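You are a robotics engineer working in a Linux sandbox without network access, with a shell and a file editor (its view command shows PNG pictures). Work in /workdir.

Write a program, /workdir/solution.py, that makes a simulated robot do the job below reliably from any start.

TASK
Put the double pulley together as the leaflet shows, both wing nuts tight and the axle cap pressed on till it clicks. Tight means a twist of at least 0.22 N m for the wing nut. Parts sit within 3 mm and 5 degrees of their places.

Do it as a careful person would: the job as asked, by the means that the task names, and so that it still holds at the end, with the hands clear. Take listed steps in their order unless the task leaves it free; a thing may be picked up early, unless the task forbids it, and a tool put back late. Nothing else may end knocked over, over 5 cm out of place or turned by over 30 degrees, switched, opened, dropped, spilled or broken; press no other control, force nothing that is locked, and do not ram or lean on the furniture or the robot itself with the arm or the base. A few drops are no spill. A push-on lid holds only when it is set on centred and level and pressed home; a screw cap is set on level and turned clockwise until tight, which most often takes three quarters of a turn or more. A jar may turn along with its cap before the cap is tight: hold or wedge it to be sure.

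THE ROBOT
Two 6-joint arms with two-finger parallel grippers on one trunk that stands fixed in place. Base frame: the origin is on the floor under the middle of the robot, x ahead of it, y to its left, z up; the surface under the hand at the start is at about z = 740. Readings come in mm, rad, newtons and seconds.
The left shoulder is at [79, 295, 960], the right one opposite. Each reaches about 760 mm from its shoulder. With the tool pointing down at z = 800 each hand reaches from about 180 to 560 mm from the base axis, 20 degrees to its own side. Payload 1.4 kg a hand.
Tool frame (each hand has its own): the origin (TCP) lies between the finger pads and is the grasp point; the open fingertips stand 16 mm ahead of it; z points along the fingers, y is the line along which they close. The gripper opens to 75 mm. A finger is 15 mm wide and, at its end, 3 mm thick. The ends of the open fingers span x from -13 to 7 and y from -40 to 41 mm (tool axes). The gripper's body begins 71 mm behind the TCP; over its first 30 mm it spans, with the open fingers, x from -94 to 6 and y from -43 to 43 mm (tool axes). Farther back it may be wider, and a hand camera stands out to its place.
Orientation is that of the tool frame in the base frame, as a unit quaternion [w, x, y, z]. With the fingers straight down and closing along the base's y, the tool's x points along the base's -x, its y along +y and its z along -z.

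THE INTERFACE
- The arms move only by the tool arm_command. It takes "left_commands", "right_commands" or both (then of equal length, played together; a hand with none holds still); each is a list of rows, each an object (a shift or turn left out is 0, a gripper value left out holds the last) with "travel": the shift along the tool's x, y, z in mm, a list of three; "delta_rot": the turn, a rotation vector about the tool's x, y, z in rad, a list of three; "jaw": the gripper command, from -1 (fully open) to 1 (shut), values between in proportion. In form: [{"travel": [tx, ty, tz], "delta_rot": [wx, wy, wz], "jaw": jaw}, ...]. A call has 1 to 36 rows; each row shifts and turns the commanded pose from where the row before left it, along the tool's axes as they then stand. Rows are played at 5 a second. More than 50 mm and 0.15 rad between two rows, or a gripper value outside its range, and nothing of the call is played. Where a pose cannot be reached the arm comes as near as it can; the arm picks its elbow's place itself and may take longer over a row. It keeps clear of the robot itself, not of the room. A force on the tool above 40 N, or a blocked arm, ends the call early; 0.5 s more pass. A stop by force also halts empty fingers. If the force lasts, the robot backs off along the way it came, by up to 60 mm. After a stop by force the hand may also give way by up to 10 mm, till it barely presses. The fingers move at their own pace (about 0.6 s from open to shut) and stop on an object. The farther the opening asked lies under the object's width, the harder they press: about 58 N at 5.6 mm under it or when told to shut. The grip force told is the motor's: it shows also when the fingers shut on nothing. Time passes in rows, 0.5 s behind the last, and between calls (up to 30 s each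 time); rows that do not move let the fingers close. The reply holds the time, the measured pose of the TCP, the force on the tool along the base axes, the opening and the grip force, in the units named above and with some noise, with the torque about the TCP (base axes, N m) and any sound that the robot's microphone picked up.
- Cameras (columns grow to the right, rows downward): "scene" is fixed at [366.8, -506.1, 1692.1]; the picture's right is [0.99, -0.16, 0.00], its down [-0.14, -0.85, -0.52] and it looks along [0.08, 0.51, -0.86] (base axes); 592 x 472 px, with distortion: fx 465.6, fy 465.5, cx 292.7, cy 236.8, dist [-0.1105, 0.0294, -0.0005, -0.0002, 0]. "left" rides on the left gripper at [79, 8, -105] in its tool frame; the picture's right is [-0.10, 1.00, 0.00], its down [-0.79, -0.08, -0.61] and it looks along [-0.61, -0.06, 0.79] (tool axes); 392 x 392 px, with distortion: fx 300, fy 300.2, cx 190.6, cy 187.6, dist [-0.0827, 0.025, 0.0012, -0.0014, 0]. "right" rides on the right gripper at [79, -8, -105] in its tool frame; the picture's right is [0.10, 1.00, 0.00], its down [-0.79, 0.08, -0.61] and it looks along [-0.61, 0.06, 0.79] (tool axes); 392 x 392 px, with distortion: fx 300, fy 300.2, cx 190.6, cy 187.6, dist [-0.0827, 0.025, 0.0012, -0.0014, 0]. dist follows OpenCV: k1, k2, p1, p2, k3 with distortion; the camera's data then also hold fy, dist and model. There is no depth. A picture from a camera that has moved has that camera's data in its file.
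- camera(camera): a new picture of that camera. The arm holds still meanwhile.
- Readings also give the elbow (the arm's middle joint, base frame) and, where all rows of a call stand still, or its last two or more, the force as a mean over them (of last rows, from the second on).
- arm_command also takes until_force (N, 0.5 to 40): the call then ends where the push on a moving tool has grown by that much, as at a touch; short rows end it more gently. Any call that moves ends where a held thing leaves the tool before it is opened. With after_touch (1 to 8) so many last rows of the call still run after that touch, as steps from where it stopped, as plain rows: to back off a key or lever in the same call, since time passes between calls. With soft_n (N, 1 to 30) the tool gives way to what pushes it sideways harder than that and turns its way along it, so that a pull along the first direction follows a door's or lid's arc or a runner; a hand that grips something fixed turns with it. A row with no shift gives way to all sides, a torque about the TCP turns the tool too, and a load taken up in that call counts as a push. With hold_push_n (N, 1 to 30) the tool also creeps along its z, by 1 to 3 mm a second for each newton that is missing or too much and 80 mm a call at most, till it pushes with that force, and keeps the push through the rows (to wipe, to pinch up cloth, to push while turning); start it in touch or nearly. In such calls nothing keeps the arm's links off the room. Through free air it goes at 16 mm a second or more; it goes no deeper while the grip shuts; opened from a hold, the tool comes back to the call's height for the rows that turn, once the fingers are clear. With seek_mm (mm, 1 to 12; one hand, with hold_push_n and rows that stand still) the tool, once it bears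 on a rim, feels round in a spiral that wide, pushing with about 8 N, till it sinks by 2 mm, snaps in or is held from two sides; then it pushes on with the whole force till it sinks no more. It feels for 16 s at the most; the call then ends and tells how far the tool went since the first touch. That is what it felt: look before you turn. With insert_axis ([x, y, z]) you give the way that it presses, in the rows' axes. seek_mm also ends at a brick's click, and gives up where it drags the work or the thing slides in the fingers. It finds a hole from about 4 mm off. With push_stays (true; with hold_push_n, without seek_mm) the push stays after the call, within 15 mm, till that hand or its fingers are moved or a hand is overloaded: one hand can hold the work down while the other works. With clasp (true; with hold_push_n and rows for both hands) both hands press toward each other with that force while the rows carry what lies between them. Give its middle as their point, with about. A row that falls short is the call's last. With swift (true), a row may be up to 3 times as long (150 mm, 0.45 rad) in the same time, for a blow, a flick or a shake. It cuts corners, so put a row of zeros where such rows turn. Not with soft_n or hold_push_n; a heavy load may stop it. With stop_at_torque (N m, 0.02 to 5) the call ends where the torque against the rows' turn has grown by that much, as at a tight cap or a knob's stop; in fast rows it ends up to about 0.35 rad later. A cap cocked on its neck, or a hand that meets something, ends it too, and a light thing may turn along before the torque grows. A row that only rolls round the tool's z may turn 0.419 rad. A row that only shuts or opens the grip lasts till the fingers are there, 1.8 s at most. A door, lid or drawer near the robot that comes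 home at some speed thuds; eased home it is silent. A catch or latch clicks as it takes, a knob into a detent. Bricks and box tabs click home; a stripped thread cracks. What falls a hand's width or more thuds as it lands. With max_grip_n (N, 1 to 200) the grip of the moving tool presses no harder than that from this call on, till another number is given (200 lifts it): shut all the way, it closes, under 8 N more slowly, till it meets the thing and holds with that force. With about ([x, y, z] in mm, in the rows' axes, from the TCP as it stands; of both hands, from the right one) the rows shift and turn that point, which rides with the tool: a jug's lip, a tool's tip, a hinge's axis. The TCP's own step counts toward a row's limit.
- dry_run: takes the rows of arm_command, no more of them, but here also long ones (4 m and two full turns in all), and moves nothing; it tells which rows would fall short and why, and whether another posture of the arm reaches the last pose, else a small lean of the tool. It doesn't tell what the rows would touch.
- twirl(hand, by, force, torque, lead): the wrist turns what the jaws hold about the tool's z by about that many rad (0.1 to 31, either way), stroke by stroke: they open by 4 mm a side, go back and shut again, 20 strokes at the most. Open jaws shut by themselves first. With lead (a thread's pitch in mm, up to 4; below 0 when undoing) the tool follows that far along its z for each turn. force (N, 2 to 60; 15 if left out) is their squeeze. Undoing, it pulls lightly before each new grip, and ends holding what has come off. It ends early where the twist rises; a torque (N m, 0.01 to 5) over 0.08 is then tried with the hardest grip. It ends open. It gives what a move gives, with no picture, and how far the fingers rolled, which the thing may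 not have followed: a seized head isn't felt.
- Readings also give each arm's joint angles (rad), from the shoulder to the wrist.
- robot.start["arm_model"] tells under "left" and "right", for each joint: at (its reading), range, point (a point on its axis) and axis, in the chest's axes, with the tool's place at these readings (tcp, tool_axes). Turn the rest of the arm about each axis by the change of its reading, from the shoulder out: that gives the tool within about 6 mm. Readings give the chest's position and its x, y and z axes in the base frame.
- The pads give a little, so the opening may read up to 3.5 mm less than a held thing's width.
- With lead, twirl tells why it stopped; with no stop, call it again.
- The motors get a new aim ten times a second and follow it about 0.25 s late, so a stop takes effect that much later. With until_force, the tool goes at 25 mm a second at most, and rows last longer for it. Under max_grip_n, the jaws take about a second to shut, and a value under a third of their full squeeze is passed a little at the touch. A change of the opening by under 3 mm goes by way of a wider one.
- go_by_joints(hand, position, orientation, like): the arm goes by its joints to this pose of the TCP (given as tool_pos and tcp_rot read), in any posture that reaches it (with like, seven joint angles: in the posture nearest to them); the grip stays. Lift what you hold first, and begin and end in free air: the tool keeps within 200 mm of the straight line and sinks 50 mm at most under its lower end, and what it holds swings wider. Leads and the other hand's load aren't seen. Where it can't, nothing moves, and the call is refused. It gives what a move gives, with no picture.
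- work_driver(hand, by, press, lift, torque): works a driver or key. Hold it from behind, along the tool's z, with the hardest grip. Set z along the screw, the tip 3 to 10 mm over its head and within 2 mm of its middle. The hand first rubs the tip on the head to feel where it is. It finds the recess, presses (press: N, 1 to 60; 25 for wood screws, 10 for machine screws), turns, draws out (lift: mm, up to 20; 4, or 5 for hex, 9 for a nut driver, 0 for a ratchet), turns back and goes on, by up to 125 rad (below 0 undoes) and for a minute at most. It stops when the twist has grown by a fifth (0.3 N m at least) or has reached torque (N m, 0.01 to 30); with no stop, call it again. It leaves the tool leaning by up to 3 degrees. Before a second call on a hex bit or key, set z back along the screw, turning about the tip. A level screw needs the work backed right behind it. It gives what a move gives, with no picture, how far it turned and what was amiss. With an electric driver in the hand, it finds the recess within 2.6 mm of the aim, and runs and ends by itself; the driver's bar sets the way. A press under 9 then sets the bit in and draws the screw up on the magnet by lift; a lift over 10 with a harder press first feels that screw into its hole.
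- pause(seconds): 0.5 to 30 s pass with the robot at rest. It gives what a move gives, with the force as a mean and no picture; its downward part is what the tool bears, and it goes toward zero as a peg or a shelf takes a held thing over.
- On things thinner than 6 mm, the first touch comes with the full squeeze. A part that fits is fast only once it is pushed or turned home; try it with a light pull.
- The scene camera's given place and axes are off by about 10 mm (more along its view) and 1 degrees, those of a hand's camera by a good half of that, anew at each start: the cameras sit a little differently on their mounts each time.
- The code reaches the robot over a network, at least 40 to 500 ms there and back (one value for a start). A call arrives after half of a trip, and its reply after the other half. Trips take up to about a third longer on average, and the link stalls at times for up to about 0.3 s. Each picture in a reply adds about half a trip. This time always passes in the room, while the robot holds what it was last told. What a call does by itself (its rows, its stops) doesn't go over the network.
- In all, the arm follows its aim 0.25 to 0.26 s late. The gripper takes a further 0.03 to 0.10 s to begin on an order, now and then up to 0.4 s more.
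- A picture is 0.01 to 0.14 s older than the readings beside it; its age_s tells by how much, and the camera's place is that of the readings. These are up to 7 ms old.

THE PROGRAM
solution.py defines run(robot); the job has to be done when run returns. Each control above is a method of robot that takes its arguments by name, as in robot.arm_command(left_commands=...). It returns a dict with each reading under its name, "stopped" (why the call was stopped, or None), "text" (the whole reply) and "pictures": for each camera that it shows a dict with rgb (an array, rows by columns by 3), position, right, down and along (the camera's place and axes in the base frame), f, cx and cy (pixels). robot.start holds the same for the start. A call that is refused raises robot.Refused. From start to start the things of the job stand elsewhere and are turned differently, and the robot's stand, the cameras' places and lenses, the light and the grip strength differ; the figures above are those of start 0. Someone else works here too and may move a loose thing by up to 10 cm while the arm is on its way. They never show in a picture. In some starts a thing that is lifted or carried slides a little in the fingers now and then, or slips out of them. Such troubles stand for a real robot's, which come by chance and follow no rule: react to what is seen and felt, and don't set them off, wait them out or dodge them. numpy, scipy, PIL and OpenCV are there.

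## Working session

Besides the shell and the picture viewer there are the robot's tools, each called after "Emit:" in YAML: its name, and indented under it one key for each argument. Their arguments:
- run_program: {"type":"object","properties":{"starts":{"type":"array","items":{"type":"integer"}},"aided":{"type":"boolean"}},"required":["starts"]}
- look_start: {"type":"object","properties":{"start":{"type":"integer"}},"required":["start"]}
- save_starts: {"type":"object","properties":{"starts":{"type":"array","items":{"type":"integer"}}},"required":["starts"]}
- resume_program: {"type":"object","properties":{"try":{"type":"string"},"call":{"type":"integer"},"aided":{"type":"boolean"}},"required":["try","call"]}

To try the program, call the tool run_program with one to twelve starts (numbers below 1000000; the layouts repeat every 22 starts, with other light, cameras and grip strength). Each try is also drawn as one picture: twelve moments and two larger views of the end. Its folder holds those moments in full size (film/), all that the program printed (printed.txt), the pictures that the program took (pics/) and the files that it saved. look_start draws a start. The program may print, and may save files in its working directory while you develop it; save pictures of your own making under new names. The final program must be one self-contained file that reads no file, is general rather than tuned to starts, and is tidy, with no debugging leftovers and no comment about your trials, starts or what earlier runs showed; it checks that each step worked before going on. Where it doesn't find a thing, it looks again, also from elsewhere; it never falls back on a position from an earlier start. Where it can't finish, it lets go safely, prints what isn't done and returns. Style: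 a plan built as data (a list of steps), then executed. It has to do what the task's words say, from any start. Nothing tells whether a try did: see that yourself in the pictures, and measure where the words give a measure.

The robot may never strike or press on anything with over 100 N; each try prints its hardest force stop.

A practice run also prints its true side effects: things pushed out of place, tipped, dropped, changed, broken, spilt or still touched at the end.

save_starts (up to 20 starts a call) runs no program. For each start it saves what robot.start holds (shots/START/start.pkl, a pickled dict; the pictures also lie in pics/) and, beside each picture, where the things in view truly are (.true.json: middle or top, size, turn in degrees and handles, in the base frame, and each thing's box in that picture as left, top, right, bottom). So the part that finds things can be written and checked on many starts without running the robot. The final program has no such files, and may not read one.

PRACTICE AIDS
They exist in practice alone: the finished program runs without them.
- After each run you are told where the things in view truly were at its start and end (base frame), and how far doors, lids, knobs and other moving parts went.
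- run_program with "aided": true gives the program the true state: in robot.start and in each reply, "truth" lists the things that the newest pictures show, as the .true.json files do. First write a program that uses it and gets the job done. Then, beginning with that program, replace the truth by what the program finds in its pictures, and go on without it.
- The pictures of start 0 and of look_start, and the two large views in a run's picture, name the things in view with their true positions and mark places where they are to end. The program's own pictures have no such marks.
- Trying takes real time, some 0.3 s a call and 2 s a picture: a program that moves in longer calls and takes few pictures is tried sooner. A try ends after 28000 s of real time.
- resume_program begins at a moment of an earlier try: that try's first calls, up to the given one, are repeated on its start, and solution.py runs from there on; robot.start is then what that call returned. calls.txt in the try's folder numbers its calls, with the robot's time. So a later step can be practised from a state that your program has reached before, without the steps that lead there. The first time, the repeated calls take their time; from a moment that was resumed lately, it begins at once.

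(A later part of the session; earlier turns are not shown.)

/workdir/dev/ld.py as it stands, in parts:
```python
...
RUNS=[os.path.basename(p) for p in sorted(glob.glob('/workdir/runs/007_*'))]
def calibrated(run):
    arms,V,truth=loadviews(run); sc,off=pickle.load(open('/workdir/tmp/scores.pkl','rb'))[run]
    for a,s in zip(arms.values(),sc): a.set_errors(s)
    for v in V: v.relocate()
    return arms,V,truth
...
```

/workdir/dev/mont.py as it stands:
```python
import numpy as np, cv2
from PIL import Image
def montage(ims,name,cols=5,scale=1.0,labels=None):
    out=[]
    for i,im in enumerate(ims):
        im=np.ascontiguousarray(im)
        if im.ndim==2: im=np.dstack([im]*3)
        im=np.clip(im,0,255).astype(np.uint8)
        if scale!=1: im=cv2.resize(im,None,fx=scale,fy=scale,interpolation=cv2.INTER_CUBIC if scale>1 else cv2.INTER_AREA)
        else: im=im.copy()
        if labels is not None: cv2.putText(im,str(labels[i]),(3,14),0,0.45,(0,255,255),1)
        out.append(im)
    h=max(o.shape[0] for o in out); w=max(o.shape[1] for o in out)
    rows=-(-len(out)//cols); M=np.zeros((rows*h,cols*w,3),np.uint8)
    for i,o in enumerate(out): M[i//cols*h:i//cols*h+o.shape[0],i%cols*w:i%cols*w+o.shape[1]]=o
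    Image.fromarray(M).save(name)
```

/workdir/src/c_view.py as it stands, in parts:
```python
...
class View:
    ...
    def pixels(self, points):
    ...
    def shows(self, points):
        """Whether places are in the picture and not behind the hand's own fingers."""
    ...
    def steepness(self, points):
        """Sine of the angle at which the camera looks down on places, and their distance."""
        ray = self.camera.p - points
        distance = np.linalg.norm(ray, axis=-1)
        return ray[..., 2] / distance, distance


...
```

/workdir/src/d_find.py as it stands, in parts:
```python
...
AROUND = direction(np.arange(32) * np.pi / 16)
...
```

```bash
cd /workdir && cut -c1-170 runs/012_start7/trace.txt | tail -14; echo; cut -c1-170 runs/012_start2/trace.txt | tail -24;  echo; cut -c1-170 runs/012_start4/trace.txt | sed -n '/^\[6[0-9] /,/^\[116 /p' | grep -v -E 'fly|line_up frame' | head -80
```

```text
[16 28s]       l put_down 2 [289.92   0.29 777.84] h-86.8 lag [-1.82 -0.02 -0.89] F [-0.6  0.4 -1.8] Mz 0.0 w 7.1  
[17 30s]       l put_down 4 [290.13   0.3  777.91] h-87.0 lag [-1.62 -0.02 -0.79] F [0.2 0.4 0. ] Mz 0.04 w 26.0  
[18 31s]       l put_down 4 [290.62   0.34 806.96] h-87.0 lag [-1.02  0.48 -3.79] F [-0.3 -0.3 -0.4] Mz 0.01 w 26.0  
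[19 31s]    fit frame [289.62  -1.28 740.  ] 89.9 d [-0.3 -1.   0. ] -0.1 s=0.59
[19 31s] slip_on spacer -1 4
[19 31s] pick_up spacer right held [ 0.  0. 16.] lean 0 cost 0.42
[20 34s]       l fly 4 [290.1    0.92 846.12] h-87.1 lag [-0.59  0.67 -3.88] F [-0.1 -0.7  0. ] Mz 0.05 w 26.0  
[21 40s]       l fly 28 [250.42 490.86 920.62] h44.9 lag [-0.5  -0.06  0.63] F [ 1.   0.6 -0.1] Mz -0.01 w 75.0  
[22 46s]       r fly 27 [431.66 -90.61 790.91] h29.2 lag [1.67 0.38 2.84] F [ 0.2 -0.7  0.6] Mz -0.02 w 33.9  
[23 46s]    fit spacer [430.65 -91.3  740.  ] -18.0 d [ 0.65 -0.3   0.  ] 0.0 s=0.61
[24 47s]       r steer 3 [430.67 -92.02 771.53] h29.4 lag [ 1.95 -0.33  2.45] F [ 0.5 -0.3  0.7] Mz -0.06 w 33.9  
[25 48s]       r steer 2 [430.47 -91.51 771.03] h29.4 lag [ 1.77 -0.56 11.48] F [-0.9 -0.9  4.1] Mz -0.02 w 34.0  
[26 50s]       r touch_down 3 [430.27 -91.6  770.86] h29.5 lag [ 1.57 -0.66 15.28] F [-0.9  0.1  5.7] Mz -0.02 w 33.9  
[27 51s]       r pick_up 4 [432.56 -90.69 771.36] h29.7 lag [ 3.87  0.24 15.58] F [-1.5 -0.4  5.9] Mz 0.02 w 0.0  

[29 50s] find_post spacer right held [ 0.69  0.   16.  ] lean 0 cost 0.31 52.0
[30 52s]       r fly 7 [ 331.48 -155.84  846.45] h27.5 lag [ 0.05  0.71 -3.51] F [ 0.6 -0.7  0. ] Mz 0.02 w 14.7  
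[31 56s]       r fly 17 [289.05  50.04 835.5 ] h-0.4 lag [-1.48 -0.17  1.5 ] F [1.  2.1 0.1] Mz -0.01 w 14.7  
[31 56s] line_up spacer right held [ 0.69  0.   16.  ] lean 0 cost 0.31 [0. 0. 0.]
[32 57s]       r steer 3 [290.46  51.8  820.49] h-0.4 lag [-1.55  1.41  1.98] F [ 0.4 -0.5  0.3] Mz -0.02 w 14.7  
[33 57s]    fit spacer [289.09  52.39 804.77] -0.0 d [-0.5  0.1  0. ] 0.0 s=0.50
[33 57s]    fit frame [289.97   1.07 740.5 ] -90.2 d [0.14 0.85 0.5 ] -0.1 s=0.57
[34 58s]       r steer 2 [290.69  50.26 814.82] h-0.9 lag [-2.25  0.84  2.41] F [ 0.  -0.5 -0.1] Mz -0.04 w 14.7  
[35 59s]       r steer 2 [291.17  51.   810.36] h-0.9 lag [-2.35  0.91  1.75] F [-0.1  0.8  0. ] Mz 0.03 w 14.7  
[36 59s]    fit spacer [290.92  51.74 794.08] -0.4 d [0.85 0.25 0.  ] 0.0 s=0.50
[36 59s]    fit frame [290.93   0.22 740.2 ] -90.3 d [ 0.96 -0.84 -0.3 ] -0.1 s=0.59
[37 60s]       r steer 2 [291.57  50.49 809.36] h-1.0 lag [-2.23  1.67  0.77] F [ 0.   0.4 -0.4] Mz 0.0 w 14.7  
[38 60s]    fit spacer [290.81  51.12 793.5 ] -0.5 d [ 0.   -0.05  0.  ] 0.0 s=0.46
[38 60s]    fit frame [291.18  -0.03 740.2 ] -90.3 d [ 0.25 -0.25  0.  ] 0.0 s=0.60
[39 62s]       r steer 2 [291.64  49.58 809.31] h-0.6 lag [-2.45  1.7   0.71] F [-0.5  0.1  0.2] Mz -0.01 w 14.7  
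[40 62s]    fit spacer [290.16  49.8  793.24] -0.0 d [-1.05 -0.25  0.  ] 0.0 s=0.48
[40 62s]    fit frame [291.27  -0.26 740.4 ] -90.2 d [ 0.09 -0.24  0.2 ] 0.1 s=0.59
[41 63s]       r steer 2 [291.99  49.42 809.19] h-0.6 lag [-3.3   1.53  0.59] F [ 0.3 -0.9  0. ] Mz 0.0 w 14.7  
[42 63s]    fit spacer [290.7   49.7  793.13] -0.0 d [0.15 0.25 0.  ] 0.0 s=0.47
[42 63s]    fit frame [291.11  -0.4  740.6 ] -90.2 d [-0.16 -0.14  0.2 ] 0.0 s=0.59
[43 64s]       r find_post 5 [292.66  49.86 804.06] h-0.6 lag [-2.64  2.02  4.05] F [-0.2 -0.4 -0.1] Mz 0.01 w 14.7  
[44 66s]       r steer 4 [292.75  50.24 794.37] h-0.7 lag [-2.36  3.    3.36] F [0.1 0.2 0. ] Mz -0.01 w 14.7  
[45 67s]       r steer 4 [293.14  49.92 793.65] h-0.8 lag [-1.69  3.58 11.64] F [0.3 0.9 4.5] Mz 0.0 w 14.7  
[46 68s]       r steer 4 [292.92  50.1  793.27] h-0.9 lag [-1.21  4.34 20.24] F [ 0.7 -0.4  9.1] Mz -0.02 w 14.7  

[60 120s]       r touch_down 3 [ 347.14 -181.44  758.36] h22.7 lag [ 2.2  -0.87  3.58] F [-0.4 -0.7  4.2] Mz 0.0 w 14.6  
[61 121s]       r touch_down 3 [ 347.15 -181.26  757.95] h22.7 lag [ 2.2  -0.67  7.18] F [-3.6 -2.6 12. ] Mz 0.02 w 14.6  
[62 123s]       r put_down 2 [ 347.34 -181.34  758.36] h22.7 lag [ 2.4  -0.77  3.58] F [-1.2 -0.1  5.6] Mz -0.03 w 14.6  
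[63 125s]       r put_down 4 [ 347.65 -181.67  757.97] h22.7 lag [ 2.7  -1.07  3.18] F [-1.  -2.   6.7] Mz 0.05 w 33.6  
[64 126s]       r put_down 4 [ 344.54 -182.43  784.13] h22.7 lag [-0.4  -2.07 -2.82] F [-0.9 -0.4  0.4] Mz -0.02 w 33.6  
[64 126s] pick_up spacer right held [ 0.  0. 16.] lean 0 cost 0.31
[67 131s]    fit spacer [ 350.9  -180.11  740.  ] -60.1 d [1.15 0.05 0.  ] 0.0 s=0.60
[68 133s]       r steer 3 [ 350.58 -180.36  772.27] h22.4 lag [ 2.38 -0.31  1.78] F [0.4 0.3 0.1] Mz 0.01 w 33.6  
[69 135s]       r steer 3 [ 350.06 -180.78  761.51] h22.4 lag [ 1.5  -1.02  1.19] F [-0.6  1.5  0.5] Mz -0.02 w 33.6  
[70 136s]       r touch_down 3 [ 350.66 -180.52  757.69] h22.4 lag [ 2.1  -0.72  1.39] F [0.2 0.8 1.7] Mz 0.04 w 33.6  
[71 138s]       r touch_down 3 [ 350.95 -180.81  757.18] h22.3 lag [ 2.4  -1.02  4.89] F [-1.2  0.6  4.4] Mz 0.0 w 33.6  
[72 140s]       r pick_up 4 [ 351.74 -179.95  757.23] h22.4 lag [ 3.2  -0.12  4.99] F [-0.6  0.5  3.4] Mz -0.01 w 14.6  
[72 140s] find_post spacer right held [ 0.82  0.   16.  ] lean 0 cost 0.31 52.0
[74 146s] line_up spacer right held [ 0.82  0.   16.  ] lean 0 cost 0.31 [0. 0. 0.]
[75 148s]       r steer 3 [291.27  49.25 820.58] h2.1 lag [ 0.22 -1.72  0.23] F [-2.1 -1.9  0.3] Mz 0.01 w 14.6  
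[76 148s]    fit spacer [289.65  49.48 804.26] -80.4 d [-0.95  0.2   0.  ] 0.0 s=0.56
[76 148s]    fit frame [289.86   1.76 741.9 ] 89.8 d [-1.15  1.05  0.  ] 0.2 s=0.56
[77 150s]       r steer 2 [292.21  52.41 815.19] h2.3 lag [ 0.68 -0.83 -0.52] F [ 1.8  0.  -0.4] Mz 0.02 w 14.6  
[78 151s]       r steer 2 [291.82  51.68 812.8 ] h2.3 lag [ 0.67 -0.7  -0.09] F [ 0.7 -0.1  0. ] Mz -0.01 w 14.6  
[79 151s]    fit spacer [290.75  51.99 796.69] -80.3 d [ 0.85 -0.05  0.  ] 0.0 s=0.52
[79 151s]    fit frame [290.31   1.96 741.7 ] 89.8 d [ 0.45  0.2  -0.2 ] 0.0 s=0.61
[80 154s]       r find_post 6 [292.21  52.12 803.32] h2.3 lag [ 1.01 -0.15  1.54] F [-1.   0.4 -0.3] Mz 0.01 w 14.6  
[81 156s]       r steer 4 [291.3   52.33 794.24] h2.3 lag [0.86 0.39 1.51] F [0.7 1.6 0.2] Mz -0.01 w 14.6  
[82 157s]       r steer 4 [291.56  50.7  784.27] h2.3 lag [ 0.97 -0.77  0.45] F [-0.1  0.  -0.4] Mz 0.0 w 14.6  
[83 159s]       r steer 4 [291.6   51.79 775.6 ] h2.3 lag [ 1.14 -0.83  0.75] F [0.2 0.6 0. ] Mz 0.03 w 14.6  
[84 161s]       r steer 4 [290.89  52.05 765.95] h2.4 lag [ 0.57 -0.58  0.12] F [-0.5 -0.8 -0.1] Mz -0.02 w 14.6  
[85 162s]       r steer 2 [291.67  51.94 763.84] h2.3 lag [ 0.81 -0.47  1.27] F [0.1 0.1 0.8] Mz -0.01 w 14.6  
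[86 164s]       r slip_on 4 [291.69  51.76 762.81] h2.3 lag [ 0.81 -0.67  0.17] F [-0.6  0.5  0.1] Mz -0.02 w 28.6  
[86 164s] slip_on wheel 0 4
[86 164s] pick_up wheel right held [ 0.  0. 16.] lean 0 cost 0.71
[89 172s]    fit wheel [ 594.3  -267.85  744.  ] 165.0 d [ 2.3  -2.85  0.  ] 0.0 s=0.58
[90 174s]       r steer 2 [ 593.63 -267.76  784.04] h-96.3 lag [-1.15  0.14 -0.07] F [-0.6 -1.1  0.7] Mz 0.02 w 70.2  
[91 176s]       r steer 3 [ 594.78 -266.12  766.52] h-96.3 lag [-0.63  1.94  0.54] F [-4.4  0.9 -0.4] Mz -0.03 w 70.2  
[92 177s]       r touch_down 3 [ 594.52 -268.07  763.48] h-96.5 lag [-0.93 -0.06  1.44] F [-0.9  0.2  1. ] Mz -0.02 w 70.2  
[93 178s]       r touch_down 3 [ 595.61 -267.88  761.12] h-96.6 lag [0.17 0.14 3.14] F [-1.3 -0.2  0.5] Mz -0.04 w 70.2  
[94 180s]       r touch_down 3 [ 595.62 -267.98  760.72] h-96.6 lag [0.17 0.04 6.74] F [-1.4 -0.7  3.1] Mz 0.0 w 70.3  
[95 182s]       r pick_up 4 [ 596.43 -267.97  760.82] h-96.4 lag [0.97 0.04 6.84] F [-0.9  0.6  2.1] Mz -0.02 w 50.4  
[95 182s] find_post wheel right held [-0.15  0.   16.  ] lean 0 cost 0.71 48.0
[97 189s] line_up wheel right held [-0.15  0.   16.  ] lean 0 cost 0.71 [0. 0. 0.]
[98 191s]       r steer 3 [288.61   0.53 815.65] h-1.5 lag [-0.57 -1.31 -2.04] F [-1.4 -1.7 -0.4] Mz -0.01 w 50.4  
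[99 191s]    fit wheel [287.92   1.18 800.81] -100.3 d [-1.5   0.15  0.  ] 0.0 s=0.47
[99 191s]    fit frame [290.06   1.68 741.  ] 89.9 d [-0.25 -0.28 -0.7 ] 0.1 s=0.58
[100 193s]       r steer 2 [292.37   2.81 812.18] h-1.5 lag [ 0.65  0.2  -0.4 ] F [ 0.2  0.8 -0.1] Mz -0.02 w 50.4  
[101 194s]       r steer 2 [291.04   1.59 808.08] h-1.2 lag [0.24 0.34 0.18] F [-0.1 -0.7  0.5] Mz -0.02 w 50.4  
[102 194s]    fit wheel [289.68   1.82 792.61] -100.0 d [-0.1  0.   0. ] 0.0 s=0.52
[102 194s]    fit frame [290.81   1.48 740.8 ] 89.8 d [ 0.75 -0.19 -0.2 ] -0.1 s=0.59
[103 196s]       r steer 2 [291.77   0.44 806.53] h-1.6 lag [-0.26 -0.51 -1.46] F [-1.1 -0.6 -0.7] Mz -0.01 w 50.4  
[104 196s]    fit wheel [290.13   0.9  790.88] -100.4 d [-0.05  0.05  0.  ] 0.0 s=0.53
[104 196s]    fit frame [291.16   1.08 740.8 ] 89.5 d [ 0.35 -0.4   0.  ] -0.2 s=0.59
[105 198s]       r steer 2 [291.66   0.76 805.68] h-1.8 lag [-1.36 -0.41 -2.25] F [ 0.  -0.3  0. ] Mz 0.01 w 50.4  
[106 198s]    fit wheel [290.44   0.38 789.75] -100.4 d [ 0.   -0.05  0.  ] 0.0 s=0.54
[106 198s]    fit frame [291.55   0.83 741.1 ] 89.6 d [ 0.39 -0.26  0.3 ] 0.1 s=0.58
[107 200s]       r steer 2 [292.61   0.55 806.02] h-1.8 lag [-1.76 -0.63 -1.93] F [-0.1  0.6 -0.6] Mz 0.0 w 50.4  
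[108 200s]    fit wheel [291.27   0.63 790.27] -100.4 d [ 0.   -0.05  0.  ] 0.0 s=0.54
[108 200s]    fit frame [291.7    1.03 741.1 ] 89.6 d [0.15 0.2  0.  ] 0.0 s=0.59
[109 202s]       r steer 2 [292.59   0.43 806.01] h-1.8 lag [-2.33 -1.1  -1.95] F [-1.3 -0.3 -0.2] Mz 0.0 w 50.4  
[110 204s]       r find_post 5 [292.93   0.47 799.21] h-1.8 lag [-2.03 -1.    0.15] F [-0.6  0.8  0.1] Mz -0.03 w 50.4  
[111 206s]       r steer 4 [292.78   0.65 790.85] h-1.6 lag [-2.48 -1.2   0.8 ] F [ 0.6  0.4 -0.9] Mz 0.02 w 50.4  
[112 207s]       r steer 4 [292.82   0.56 781.95] h-1.8 lag [-2.89 -1.49  0.9 ] F [-0.7 -0.1 -0.1] Mz -0.01 w 50.4  
[113 209s]       r steer 4 [293.17   0.49 773.25] h-1.8 lag [-2.94 -1.87  1.2 ] F [ 0.3  0.  -0.4] Mz -0.02 w 50.4  
[114 211s]       r steer 4 [292.75   0.4  762.81] h-1.8 lag [-3.44 -2.33 -0.31] F [-0.7  0.4 -0.2] Mz 0.0 w 50.4  
[115 213s]       r slip_on 4 [293.05   0.8  762.7 ] h-1.8 lag [-3.14 -1.93 -0.41] F [-0.9  0.2 -0.1] Mz 0.0 w 61.3  
[115 213s] slip_on eye plate 0 18
[115 213s] pick_up eye plate left held [ 0.  0. 10.] lean 0 cost 0.55
```

```bash
cd /workdir && cat > dev/cap1.py <<'E'
exec(open('/workdir/dev/ld.py').read())
ims=[]
def crop(v,p,h=16,n=150):
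    uv=v.pixels(p); d=v.steepness(p)[1]; r=h*300/d; M=np.array([[2*r/n,0,uv[0]+r*-1],[0,-2*r/n,uv[1]+r]])
    return cv2.warpAffine(v.rgb,M,(n,n),flags=cv2.INTER_CUBIC|cv2.WARP_INVERSE_MAP)
for run in RUNS[:6]:
    arms,V,truth=calibrated(run)
    for name,h in(('axle cap',20),('wing nut',26)):
        t=[t for t in truth if t['name']==name][0]; p=np.array(t['centre'])
        W=sorted([v for v in V if v.shows(p+12*AROUND).all() and v.steepness(p)[1]<330],key=lambda v:v.steepness(p)[1])[:5]
        ims+=[np.clip((crop(v,p,h)/255.)**0.7*255,0,255) for v in W]+[np.zeros((150,150,3))]*(5-len(W))
montage(ims,'tmp/a.png',cols=10)
E
python dev/cap1.py
```

```text
(no output)
```

View /workdir/tmp/a.png

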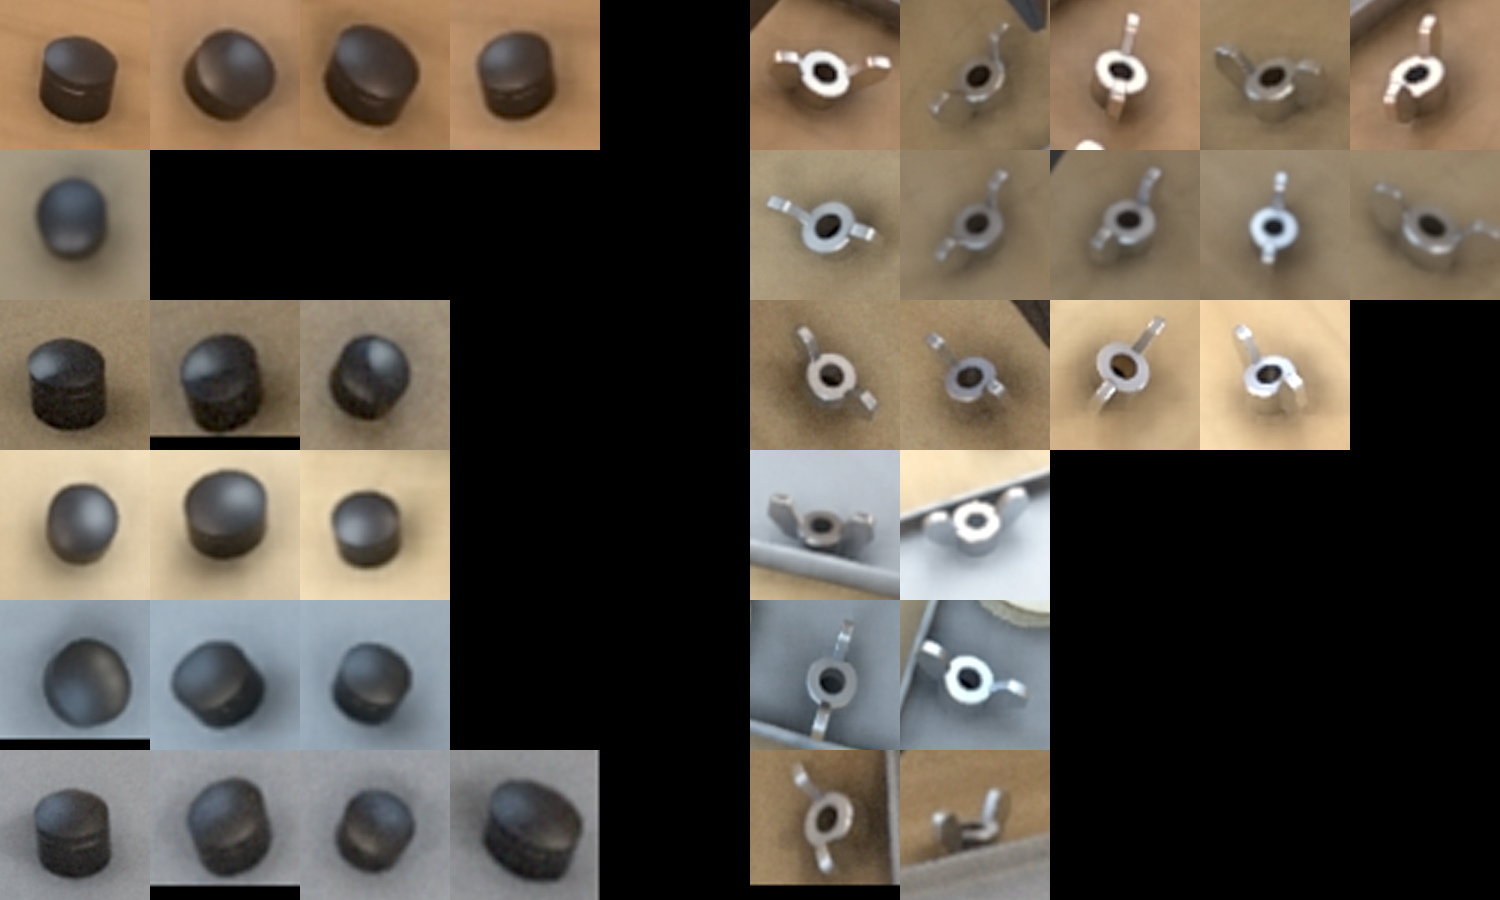

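```bash
cd /workdir; wc -l src/*.py; cat src/a_geometry.py src/b_arm.py
```

```text
  115 src/a_geometry.py
  246 src/b_arm.py
   75 src/c_view.py
  120 src/cc_shapes.py
   77 src/d_find.py
   88 src/e_calibrate.py
  108 src/f_grasp.py
  198 src/g_handle.py
 1027 total
"""Puts the double pulley together as its leaflet shows.

Both hands first survey the table. The survey finds the parts and also calibrates each
arm and its camera. The frame is then set where both hands reach it, and the steps of
PLAN (at the end of the file) are carried out, each one checked before the next.

Lengths are in mm, angles in rad, forces in N; places are in the robot's base frame.
"""
from dataclasses import dataclass, field

import cv2
import numpy as np
from scipy import ndimage, spatial
from scipy.spatial.transform import Rotation

DEG = np.pi / 180


class Trouble(Exception):
    """A step did not work out."""


class Slipped(Trouble):
    """A part has left the hand that held it."""


class Lost(Trouble):
    """A part is not where it was last seen."""


# --------------------------------------------------------------------------- geometry

UP = np.array([0.0, 0.0, 1.0])
FINGERS_DOWN = np.diag([-1.0, 1.0, -1.0])


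def spin(axis, angle):
    """Rotation matrix about base axis 0, 1 or 2, or a stack of them."""
    angle = np.asarray(angle, float)
    i, j, k = axis, (axis + 1) % 3, (axis + 2) % 3
    matrix = np.zeros(angle.shape + (3, 3))
    matrix[..., i, i] = 1
    matrix[..., j, j] = matrix[..., k, k] = np.cos(angle)
    matrix[..., k, j] = np.sin(angle)
    matrix[..., j, k] = -np.sin(angle)
    return matrix


def rotation(vector):
    return Rotation.from_rotvec(vector).as_matrix()


def rotation_vector(matrix):
    return Rotation.from_matrix(matrix).as_rotvec()


def direction(angle):
    """Level unit vector(s) at that angle from the x axis."""
    angle = np.asarray(angle, float)
    return np.stack([np.cos(angle), np.sin(angle), np.zeros_like(angle)], -1)


def bearing(vector):
    return np.arctan2(vector[1], vector[0])


def wrapped(angle, period=2 * np.pi):
    return (angle + period / 2) % period - period / 2


def apart(a, b):
    """Level distance between points."""
    return np.linalg.norm(np.asarray(a)[..., :2] - np.asarray(b)[..., :2], axis=-1)


def at_height(point, z):
    return np.array([point[0], point[1], z], float)


def attitude(heading, lean=0.0, toward=None):
    """Fingers down, the camera looking along heading, the fingertips leant toward a bearing."""
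    toward = heading if toward is None else toward
    return spin(2, toward) @ spin(1, -lean) @ spin(2, heading - toward) @ FINGERS_DOWN


class Pose:
    """A place p and axes R; pose @ pose chains two, pose(points) maps points."""

    def __init__(self, p, R=np.eye(3)):
        self.p, self.R = np.array(p, float), np.array(R, float)

    def __matmul__(self, other):
        return Pose(self.p + self.R @ other.p, self.R @ other.R)

    def __call__(self, points):
        return np.asarray(points, float) @ self.R.T + self.p

    def __add__(self, shift):
        return Pose(self.p + shift, self.R)

    def inverse(self):
        return Pose(-self.R.T @ self.p, self.R.T)

    @property
    def yaw(self):
        return bearing(self.R[:, 0])


def least_squares(residuals, x, rounds=1, step=1e-3):
    """Gauss-Newton steps with a numerical Jacobian."""
    for _ in range(rounds):
        now = residuals(x)
        jacobian = np.array([residuals(x + d) - now for d in np.eye(len(x)) * step]).T / step
        x = x - np.linalg.solve(jacobian.T @ jacobian, jacobian.T @ now)
    return x


# --------------------------------------------------------------------------- the arms

UPPER_ARM, FOREARM, WRIST = 264.0, np.array([-60.0, 0.0, 245.0]), 74.0
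SHOULDER_OUT, HAND = 20.0, np.array([44.0, 0.0, 166.3])
JOINT_LOW = np.array([-2.4, -1.50, 0.52, -1.50, -1.45, -2.0])
JOINT_HIGH = np.array([2.4, 2.00, 3.00, 1.50, 1.45, 2.0])
TIP = 16.0                      # the fingertips' lead over the grasp point
FULL_OPENING = 75.0
OPEN_TIPS = np.array([[6.0, -39.15, 15.7], [6.0, 39.15, 15.7]])     # the corners that the camera sees
ROW_TRAVEL, ROW_TURN, ROWS_PER_CALL = 45.0, 0.14, 36
CRUISE = 850.0                  # height of the tool on its way across the table

# What calibration finds out about an arm: (usual value, spread) of each figure.
ERROR_MODEL = {
    "zero": (np.zeros(6), np.array([0.7, 1.2, 1.2, 3, 3, 3]) * DEG),
    "sag": (np.array([0.1, -0.15, 0.7, 0.2]) * DEG, np.array([0.04, 0.08, 0.4, 0.2]) * DEG),
    "shift": (np.zeros(3), np.full(3, 4.0)),
    "tilt": (np.array([0.15, -0.45]) * DEG, np.full(2, 0.45 * DEG)),
    "camera_shift": (np.zeros(3), np.full(3, 5.0)),
    "camera_turn": (np.zeros(3), np.full(3, 0.5 * DEG)),
}
ERROR_COUNT = sum(len(usual) for usual, _ in ERROR_MODEL.values())
MID_POSTURE = np.array([0.0, 0.8, 1.6, 0.74, 0.0, 0.0])


def forward(q):
    """Place and axes of the tool, seen from the arm's base, for joint angles q (one set or a stack)."""
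    axes = spin(2, q[..., 0])
    place = axes @ [SHOULDER_OUT, 0, 0]
    for bend, link in ((q[..., 1], [0, 0, UPPER_ARM]), (q[..., 2], FOREARM),
                       (q[..., 3] - np.pi, [0, 0, -WRIST])):
        axes = axes @ spin(1, bend)
        place = place + axes @ link
    axes = axes @ spin(0, q[..., 4]) @ FINGERS_DOWN @ spin(2, q[..., 5])
    return place + axes @ HAND, axes


def wrist_angles(axes):
    """Pitch, side lean and roll of tool axes that are given in the arm's own plane."""
    pitch, side = np.arctan2(axes[0, 2], -axes[2, 2]), np.arcsin(np.clip(axes[1, 2], -1, 1))
    rest = (spin(1, -pitch) @ spin(0, side) @ FINGERS_DOWN).T @ axes
    return pitch, side, np.arctan2(rest[1, 0], rest[0, 0])


def joints_for(base, pose):
    """Joint angles for a tool pose; the elbow comes out straight where it is too far."""
    pose = base.inverse() @ pose
    wrist = pose(-HAND)
    swing = bearing(wrist)
    pitch, side, roll = wrist_angles(spin(2, -swing) @ pose.R)
    out = np.hypot(*wrist[:2]) - WRIST * np.sin(pitch) - SHOULDER_OUT
    up = wrist[2] + WRIST * np.cos(pitch)
    forearm = np.linalg.norm(FOREARM)
    cosine = (out ** 2 + up ** 2 - UPPER_ARM ** 2 - forearm ** 2) / (2 * UPPER_ARM * forearm)
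    bend = np.arccos(np.clip(cosine, -1, 1))
    shoulder = np.arctan2(out, up) - np.arctan2(forearm * np.sin(bend), UPPER_ARM + forearm * np.cos(bend))
    elbow = bend + np.arctan2(-FOREARM[0], FOREARM[2])
    return np.array([swing, shoulder, elbow, np.pi - pitch - shoulder - elbow, side, roll])


def joint_errors(q, errors):
    """How far the links truly stand from the motors' readings: zero points and sag."""
    shoulder, elbow = q[..., 1], q[..., 1] + q[..., 2]
    pitch = np.pi - elbow - q[..., 3]
    on_elbow = 1.55 * np.sin(pitch) + 0.0186 * (FOREARM[2] * np.sin(elbow) + FOREARM[0] * np.cos(elbow)) - 4.5
    on_shoulder = on_elbow + 0.0294 * UPPER_ARM * np.sin(shoulder) - 4.0
    total = np.broadcast_to(errors["zero"], q.shape).copy()
    total[..., 1:5] += errors["sag"] * np.stack([on_shoulder, on_elbow, np.sin(pitch), np.sin(q[..., 4])], -1)
    return total


class Arm:
    """One arm with its hand. Poses are true ones unless they are called read or aim."""

    def __init__(self, robot, name):
        self.robot, self.name = robot, name
        self.side = side = 1 if name == "left" else -1
        self.base = Pose([60, 300 * side, 960])
        self.mount = Pose([79.2, 7.75 * side, -104.7], Rotation.from_matrix(np.array(
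            [[-0.0974 * side, 0.9952, 0], [-0.7867, -0.077 * side, -0.6125],
             [-0.6096, -0.0597 * side, 0.7905]]).T).as_matrix())
        self.set_errors(np.zeros(ERROR_COUNT))
        self.reply = robot.start
        self.reading_bias = np.zeros(3)
        self.aim = self.read_pose()
        self.parked = False

    # Calibration

    def set_errors(self, scores):
        """Takes the arm's errors as multiples of their spreads."""
        self.scores, self.errors, at = np.array(scores), {}, 0
        for key, (usual, spread) in ERROR_MODEL.items():
            self.errors[key] = usual + spread * scores[at:at + len(usual)]
            at += len(usual)
        tilt = rotation(np.r_[self.errors["tilt"] * [self.side, 1], 0])
        drift = tilt @ forward(MID_POSTURE + self.errors["zero"])[0] - forward(MID_POSTURE)[0]
        self.true_base = Pose(self.base.p + self.errors["shift"] - drift, tilt)
        self.true_mount = Pose(self.mount.p + self.errors["camera_shift"],
                               rotation(self.errors["camera_turn"]) @ self.mount.R)

    def true_tool(self, q):
        place, axes = forward(q + joint_errors(q, self.errors))
        return self.true_base(place), self.true_base.R @ axes

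    def read_joints_for(self, pose):
        true = joints_for(self.true_base, pose)
        return true - joint_errors(true - joint_errors(true, self.errors), self.errors)

    def as_read(self, pose):
        return self.base @ Pose(*forward(self.read_joints_for(pose)))

    def room(self, pose):
        """How far the joints stay from their working limits; below zero is out of reach."""
        q = self.read_joints_for(pose)
        return min((q - JOINT_LOW).min(), (JOINT_HIGH - q).min())

    # Readings

    def read_pose(self):
        w, x, y, z = self.reply[f"{self.name}_tcp_rot"]
        return Pose(self.reply[f"{self.name}_tool_pos"] + self.reading_bias,
                    Rotation.from_quat([x, y, z, w]).as_matrix())

    @property
    def pose(self):
        return Pose(*self.true_tool(joints_for(self.base, self.read_pose())))

    @property
    def opening(self):
        return self.reply[f"{self.name}_width"]

    @property
    def force(self):
        return np.array(self.reply[f"{self.name}_force"])

    def bearing_of(self, point):
        return bearing(point - self.base.p)

    def look(self):
        picture = self.robot.camera(camera=self.name)["pictures"][self.name]
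        axes = np.array([picture["right"], picture["down"], picture["along"]]).T
        tool = Pose(picture["position"], Rotation.from_matrix(axes).as_matrix()) @ self.mount.inverse()
        self.reading_bias += 0.3 * (tool.p - self.read_pose().p)
        return View(self, picture, joints_for(self.base, tool))

    # Motion

    def play(self, aims, opening=None, **options):
        """Plays one row for each aim. Tells whether all were played without a stop."""
        self.parked = False
        for first in range(0, len(aims), ROWS_PER_CALL):
            rows = []
            for aim in aims[first:first + ROWS_PER_CALL]:
                step, self.aim = self.aim.inverse() @ aim, aim
                rows.append({"travel": step.p.round(4).tolist(),
                             "delta_rot": rotation_vector(step.R).round(7).tolist()})
                if opening is not None:
                    rows[-1]["jaw"] = float(np.clip(1 - 2 * opening / FULL_OPENING, -1, 1))
            self.reply = self.robot.arm_command(**{f"{self.name}_commands": rows}, **options)
            stopped = self.reply["stopped"]
            if stopped or "hold_push_n" in options or "out of reach" in self.reply["text"]:
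                self.aim = self.read_pose()
            if stopped and "left the tool" in stopped:
                raise Slipped(f"it slipped out of the {self.name} hand")
            if stopped:
                return False
        return True

    def move(self, aims, opening=None):
        """Plays rows that are not meant to be stopped, and comes to rest."""
        if not self.play(aims + aims[-1:], opening):
            raise Trouble(f"the {self.name} arm was {self.reply['stopped']}")

    def to_polar(self, pose):
        offset = pose.p - self.base.p
        swing = bearing(offset)
        return np.r_[swing, np.hypot(*offset[:2]), offset[2], wrist_angles(spin(2, -swing) @ pose.R)]

    def from_polar(self, polar):
        swing, out, up, pitch, side, roll = polar
        return Pose(self.base.p + out * direction(swing) + up * UP,
                    spin(2, swing) @ spin(1, -pitch) @ spin(0, side) @ FINGERS_DOWN @ spin(2, roll))

    def route(self, start, goal, travel):
        """Aims that lead round the arm's base from one pose to another, easing in and out."""
        a, b = self.to_polar(start), self.to_polar(goal)
        change = np.abs(b - a)
        length = np.linalg.norm([change[0] * max(a[1], b[1]), change[1], change[2]])
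        count = int(1.35 * max(length / travel, (change[0] + np.linalg.norm(change[3:])) / ROW_TURN)) + 1
        share = np.arange(1, count + 1) / count
        aims = []
        for part in share - 0.3 * np.sin(2 * np.pi * share) / (2 * np.pi):
            polar = a + part * (b - a)
            while self.read_joints_for(self.from_polar(polar))[2] < JOINT_LOW[2] - 0.04 and polar[1] > 200:
                polar[1] -= 1
            aims.append(self.as_read(self.from_polar(polar)))
        return aims

    def go(self, *goals, travel=ROW_TRAVEL, opening=None):
        """Moves through free air by way of these poses."""
        start, aims = Pose(*self.true_tool(joints_for(self.base, self.aim))), []
        for goal in goals:
            aims += self.route(start, goal, travel)
            start = goal
        self.move(aims, opening)

    def fly(self, goal, opening=None):
        """Rises clear of everything on the table, crosses it and comes down to a pose."""
        if self.pose.p[2] < CRUISE - 15:
            self.go(Pose(at_height(self.pose.p, CRUISE), self.pose.R), travel=25)
        self.go(Pose(at_height(goal.p, max(CRUISE, goal.p[2] + 12)), goal.R), goal, travel=35, opening=opening)

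    def steer(self, goal, travel=10.0, level=False):
        """Moves the aim by what the tool is short of the goal, which also takes up friction."""
        now, wanted = self.read_pose(), self.as_read(goal)
        shift, turn = wanted.p - now.p, rotation_vector(wanted.R @ now.R.T)
        self.shift(at_height(shift, 0) if level else shift, travel, turn)

    def shift(self, shift, travel=10.0, turn=np.zeros(3)):
        count = int(max(np.linalg.norm(shift) / travel, np.linalg.norm(turn) / ROW_TURN)) + 1
        self.move([Pose(self.aim.p + shift * share, rotation(turn * share) @ self.aim.R)
                   for share in np.arange(1, count + 1) / count])

    def lag(self):
        """How far the tool stays above its aim; this grows as it presses on something."""
        return self.read_pose().p[2] - self.aim.p[2]

    def touch_down(self, most):
        """Goes on down till the tool bears lightly on something. Tells whether it does."""
        free = self.lag()
        for _ in range(int(np.ceil(most / 4))):
            self.shift(-4 * UP, travel=2.1)
            if self.lag() > free + 3:
                return True
        return False

    def set_jaws(self, opening):
        self.move([self.aim] * 3, opening)

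    def park(self):
        if not self.parked:
            self.fly(self.from_polar([45 * DEG * self.side, 270, -40, 0, 0, 0]), FULL_OPENING)
            self.parked = True
```

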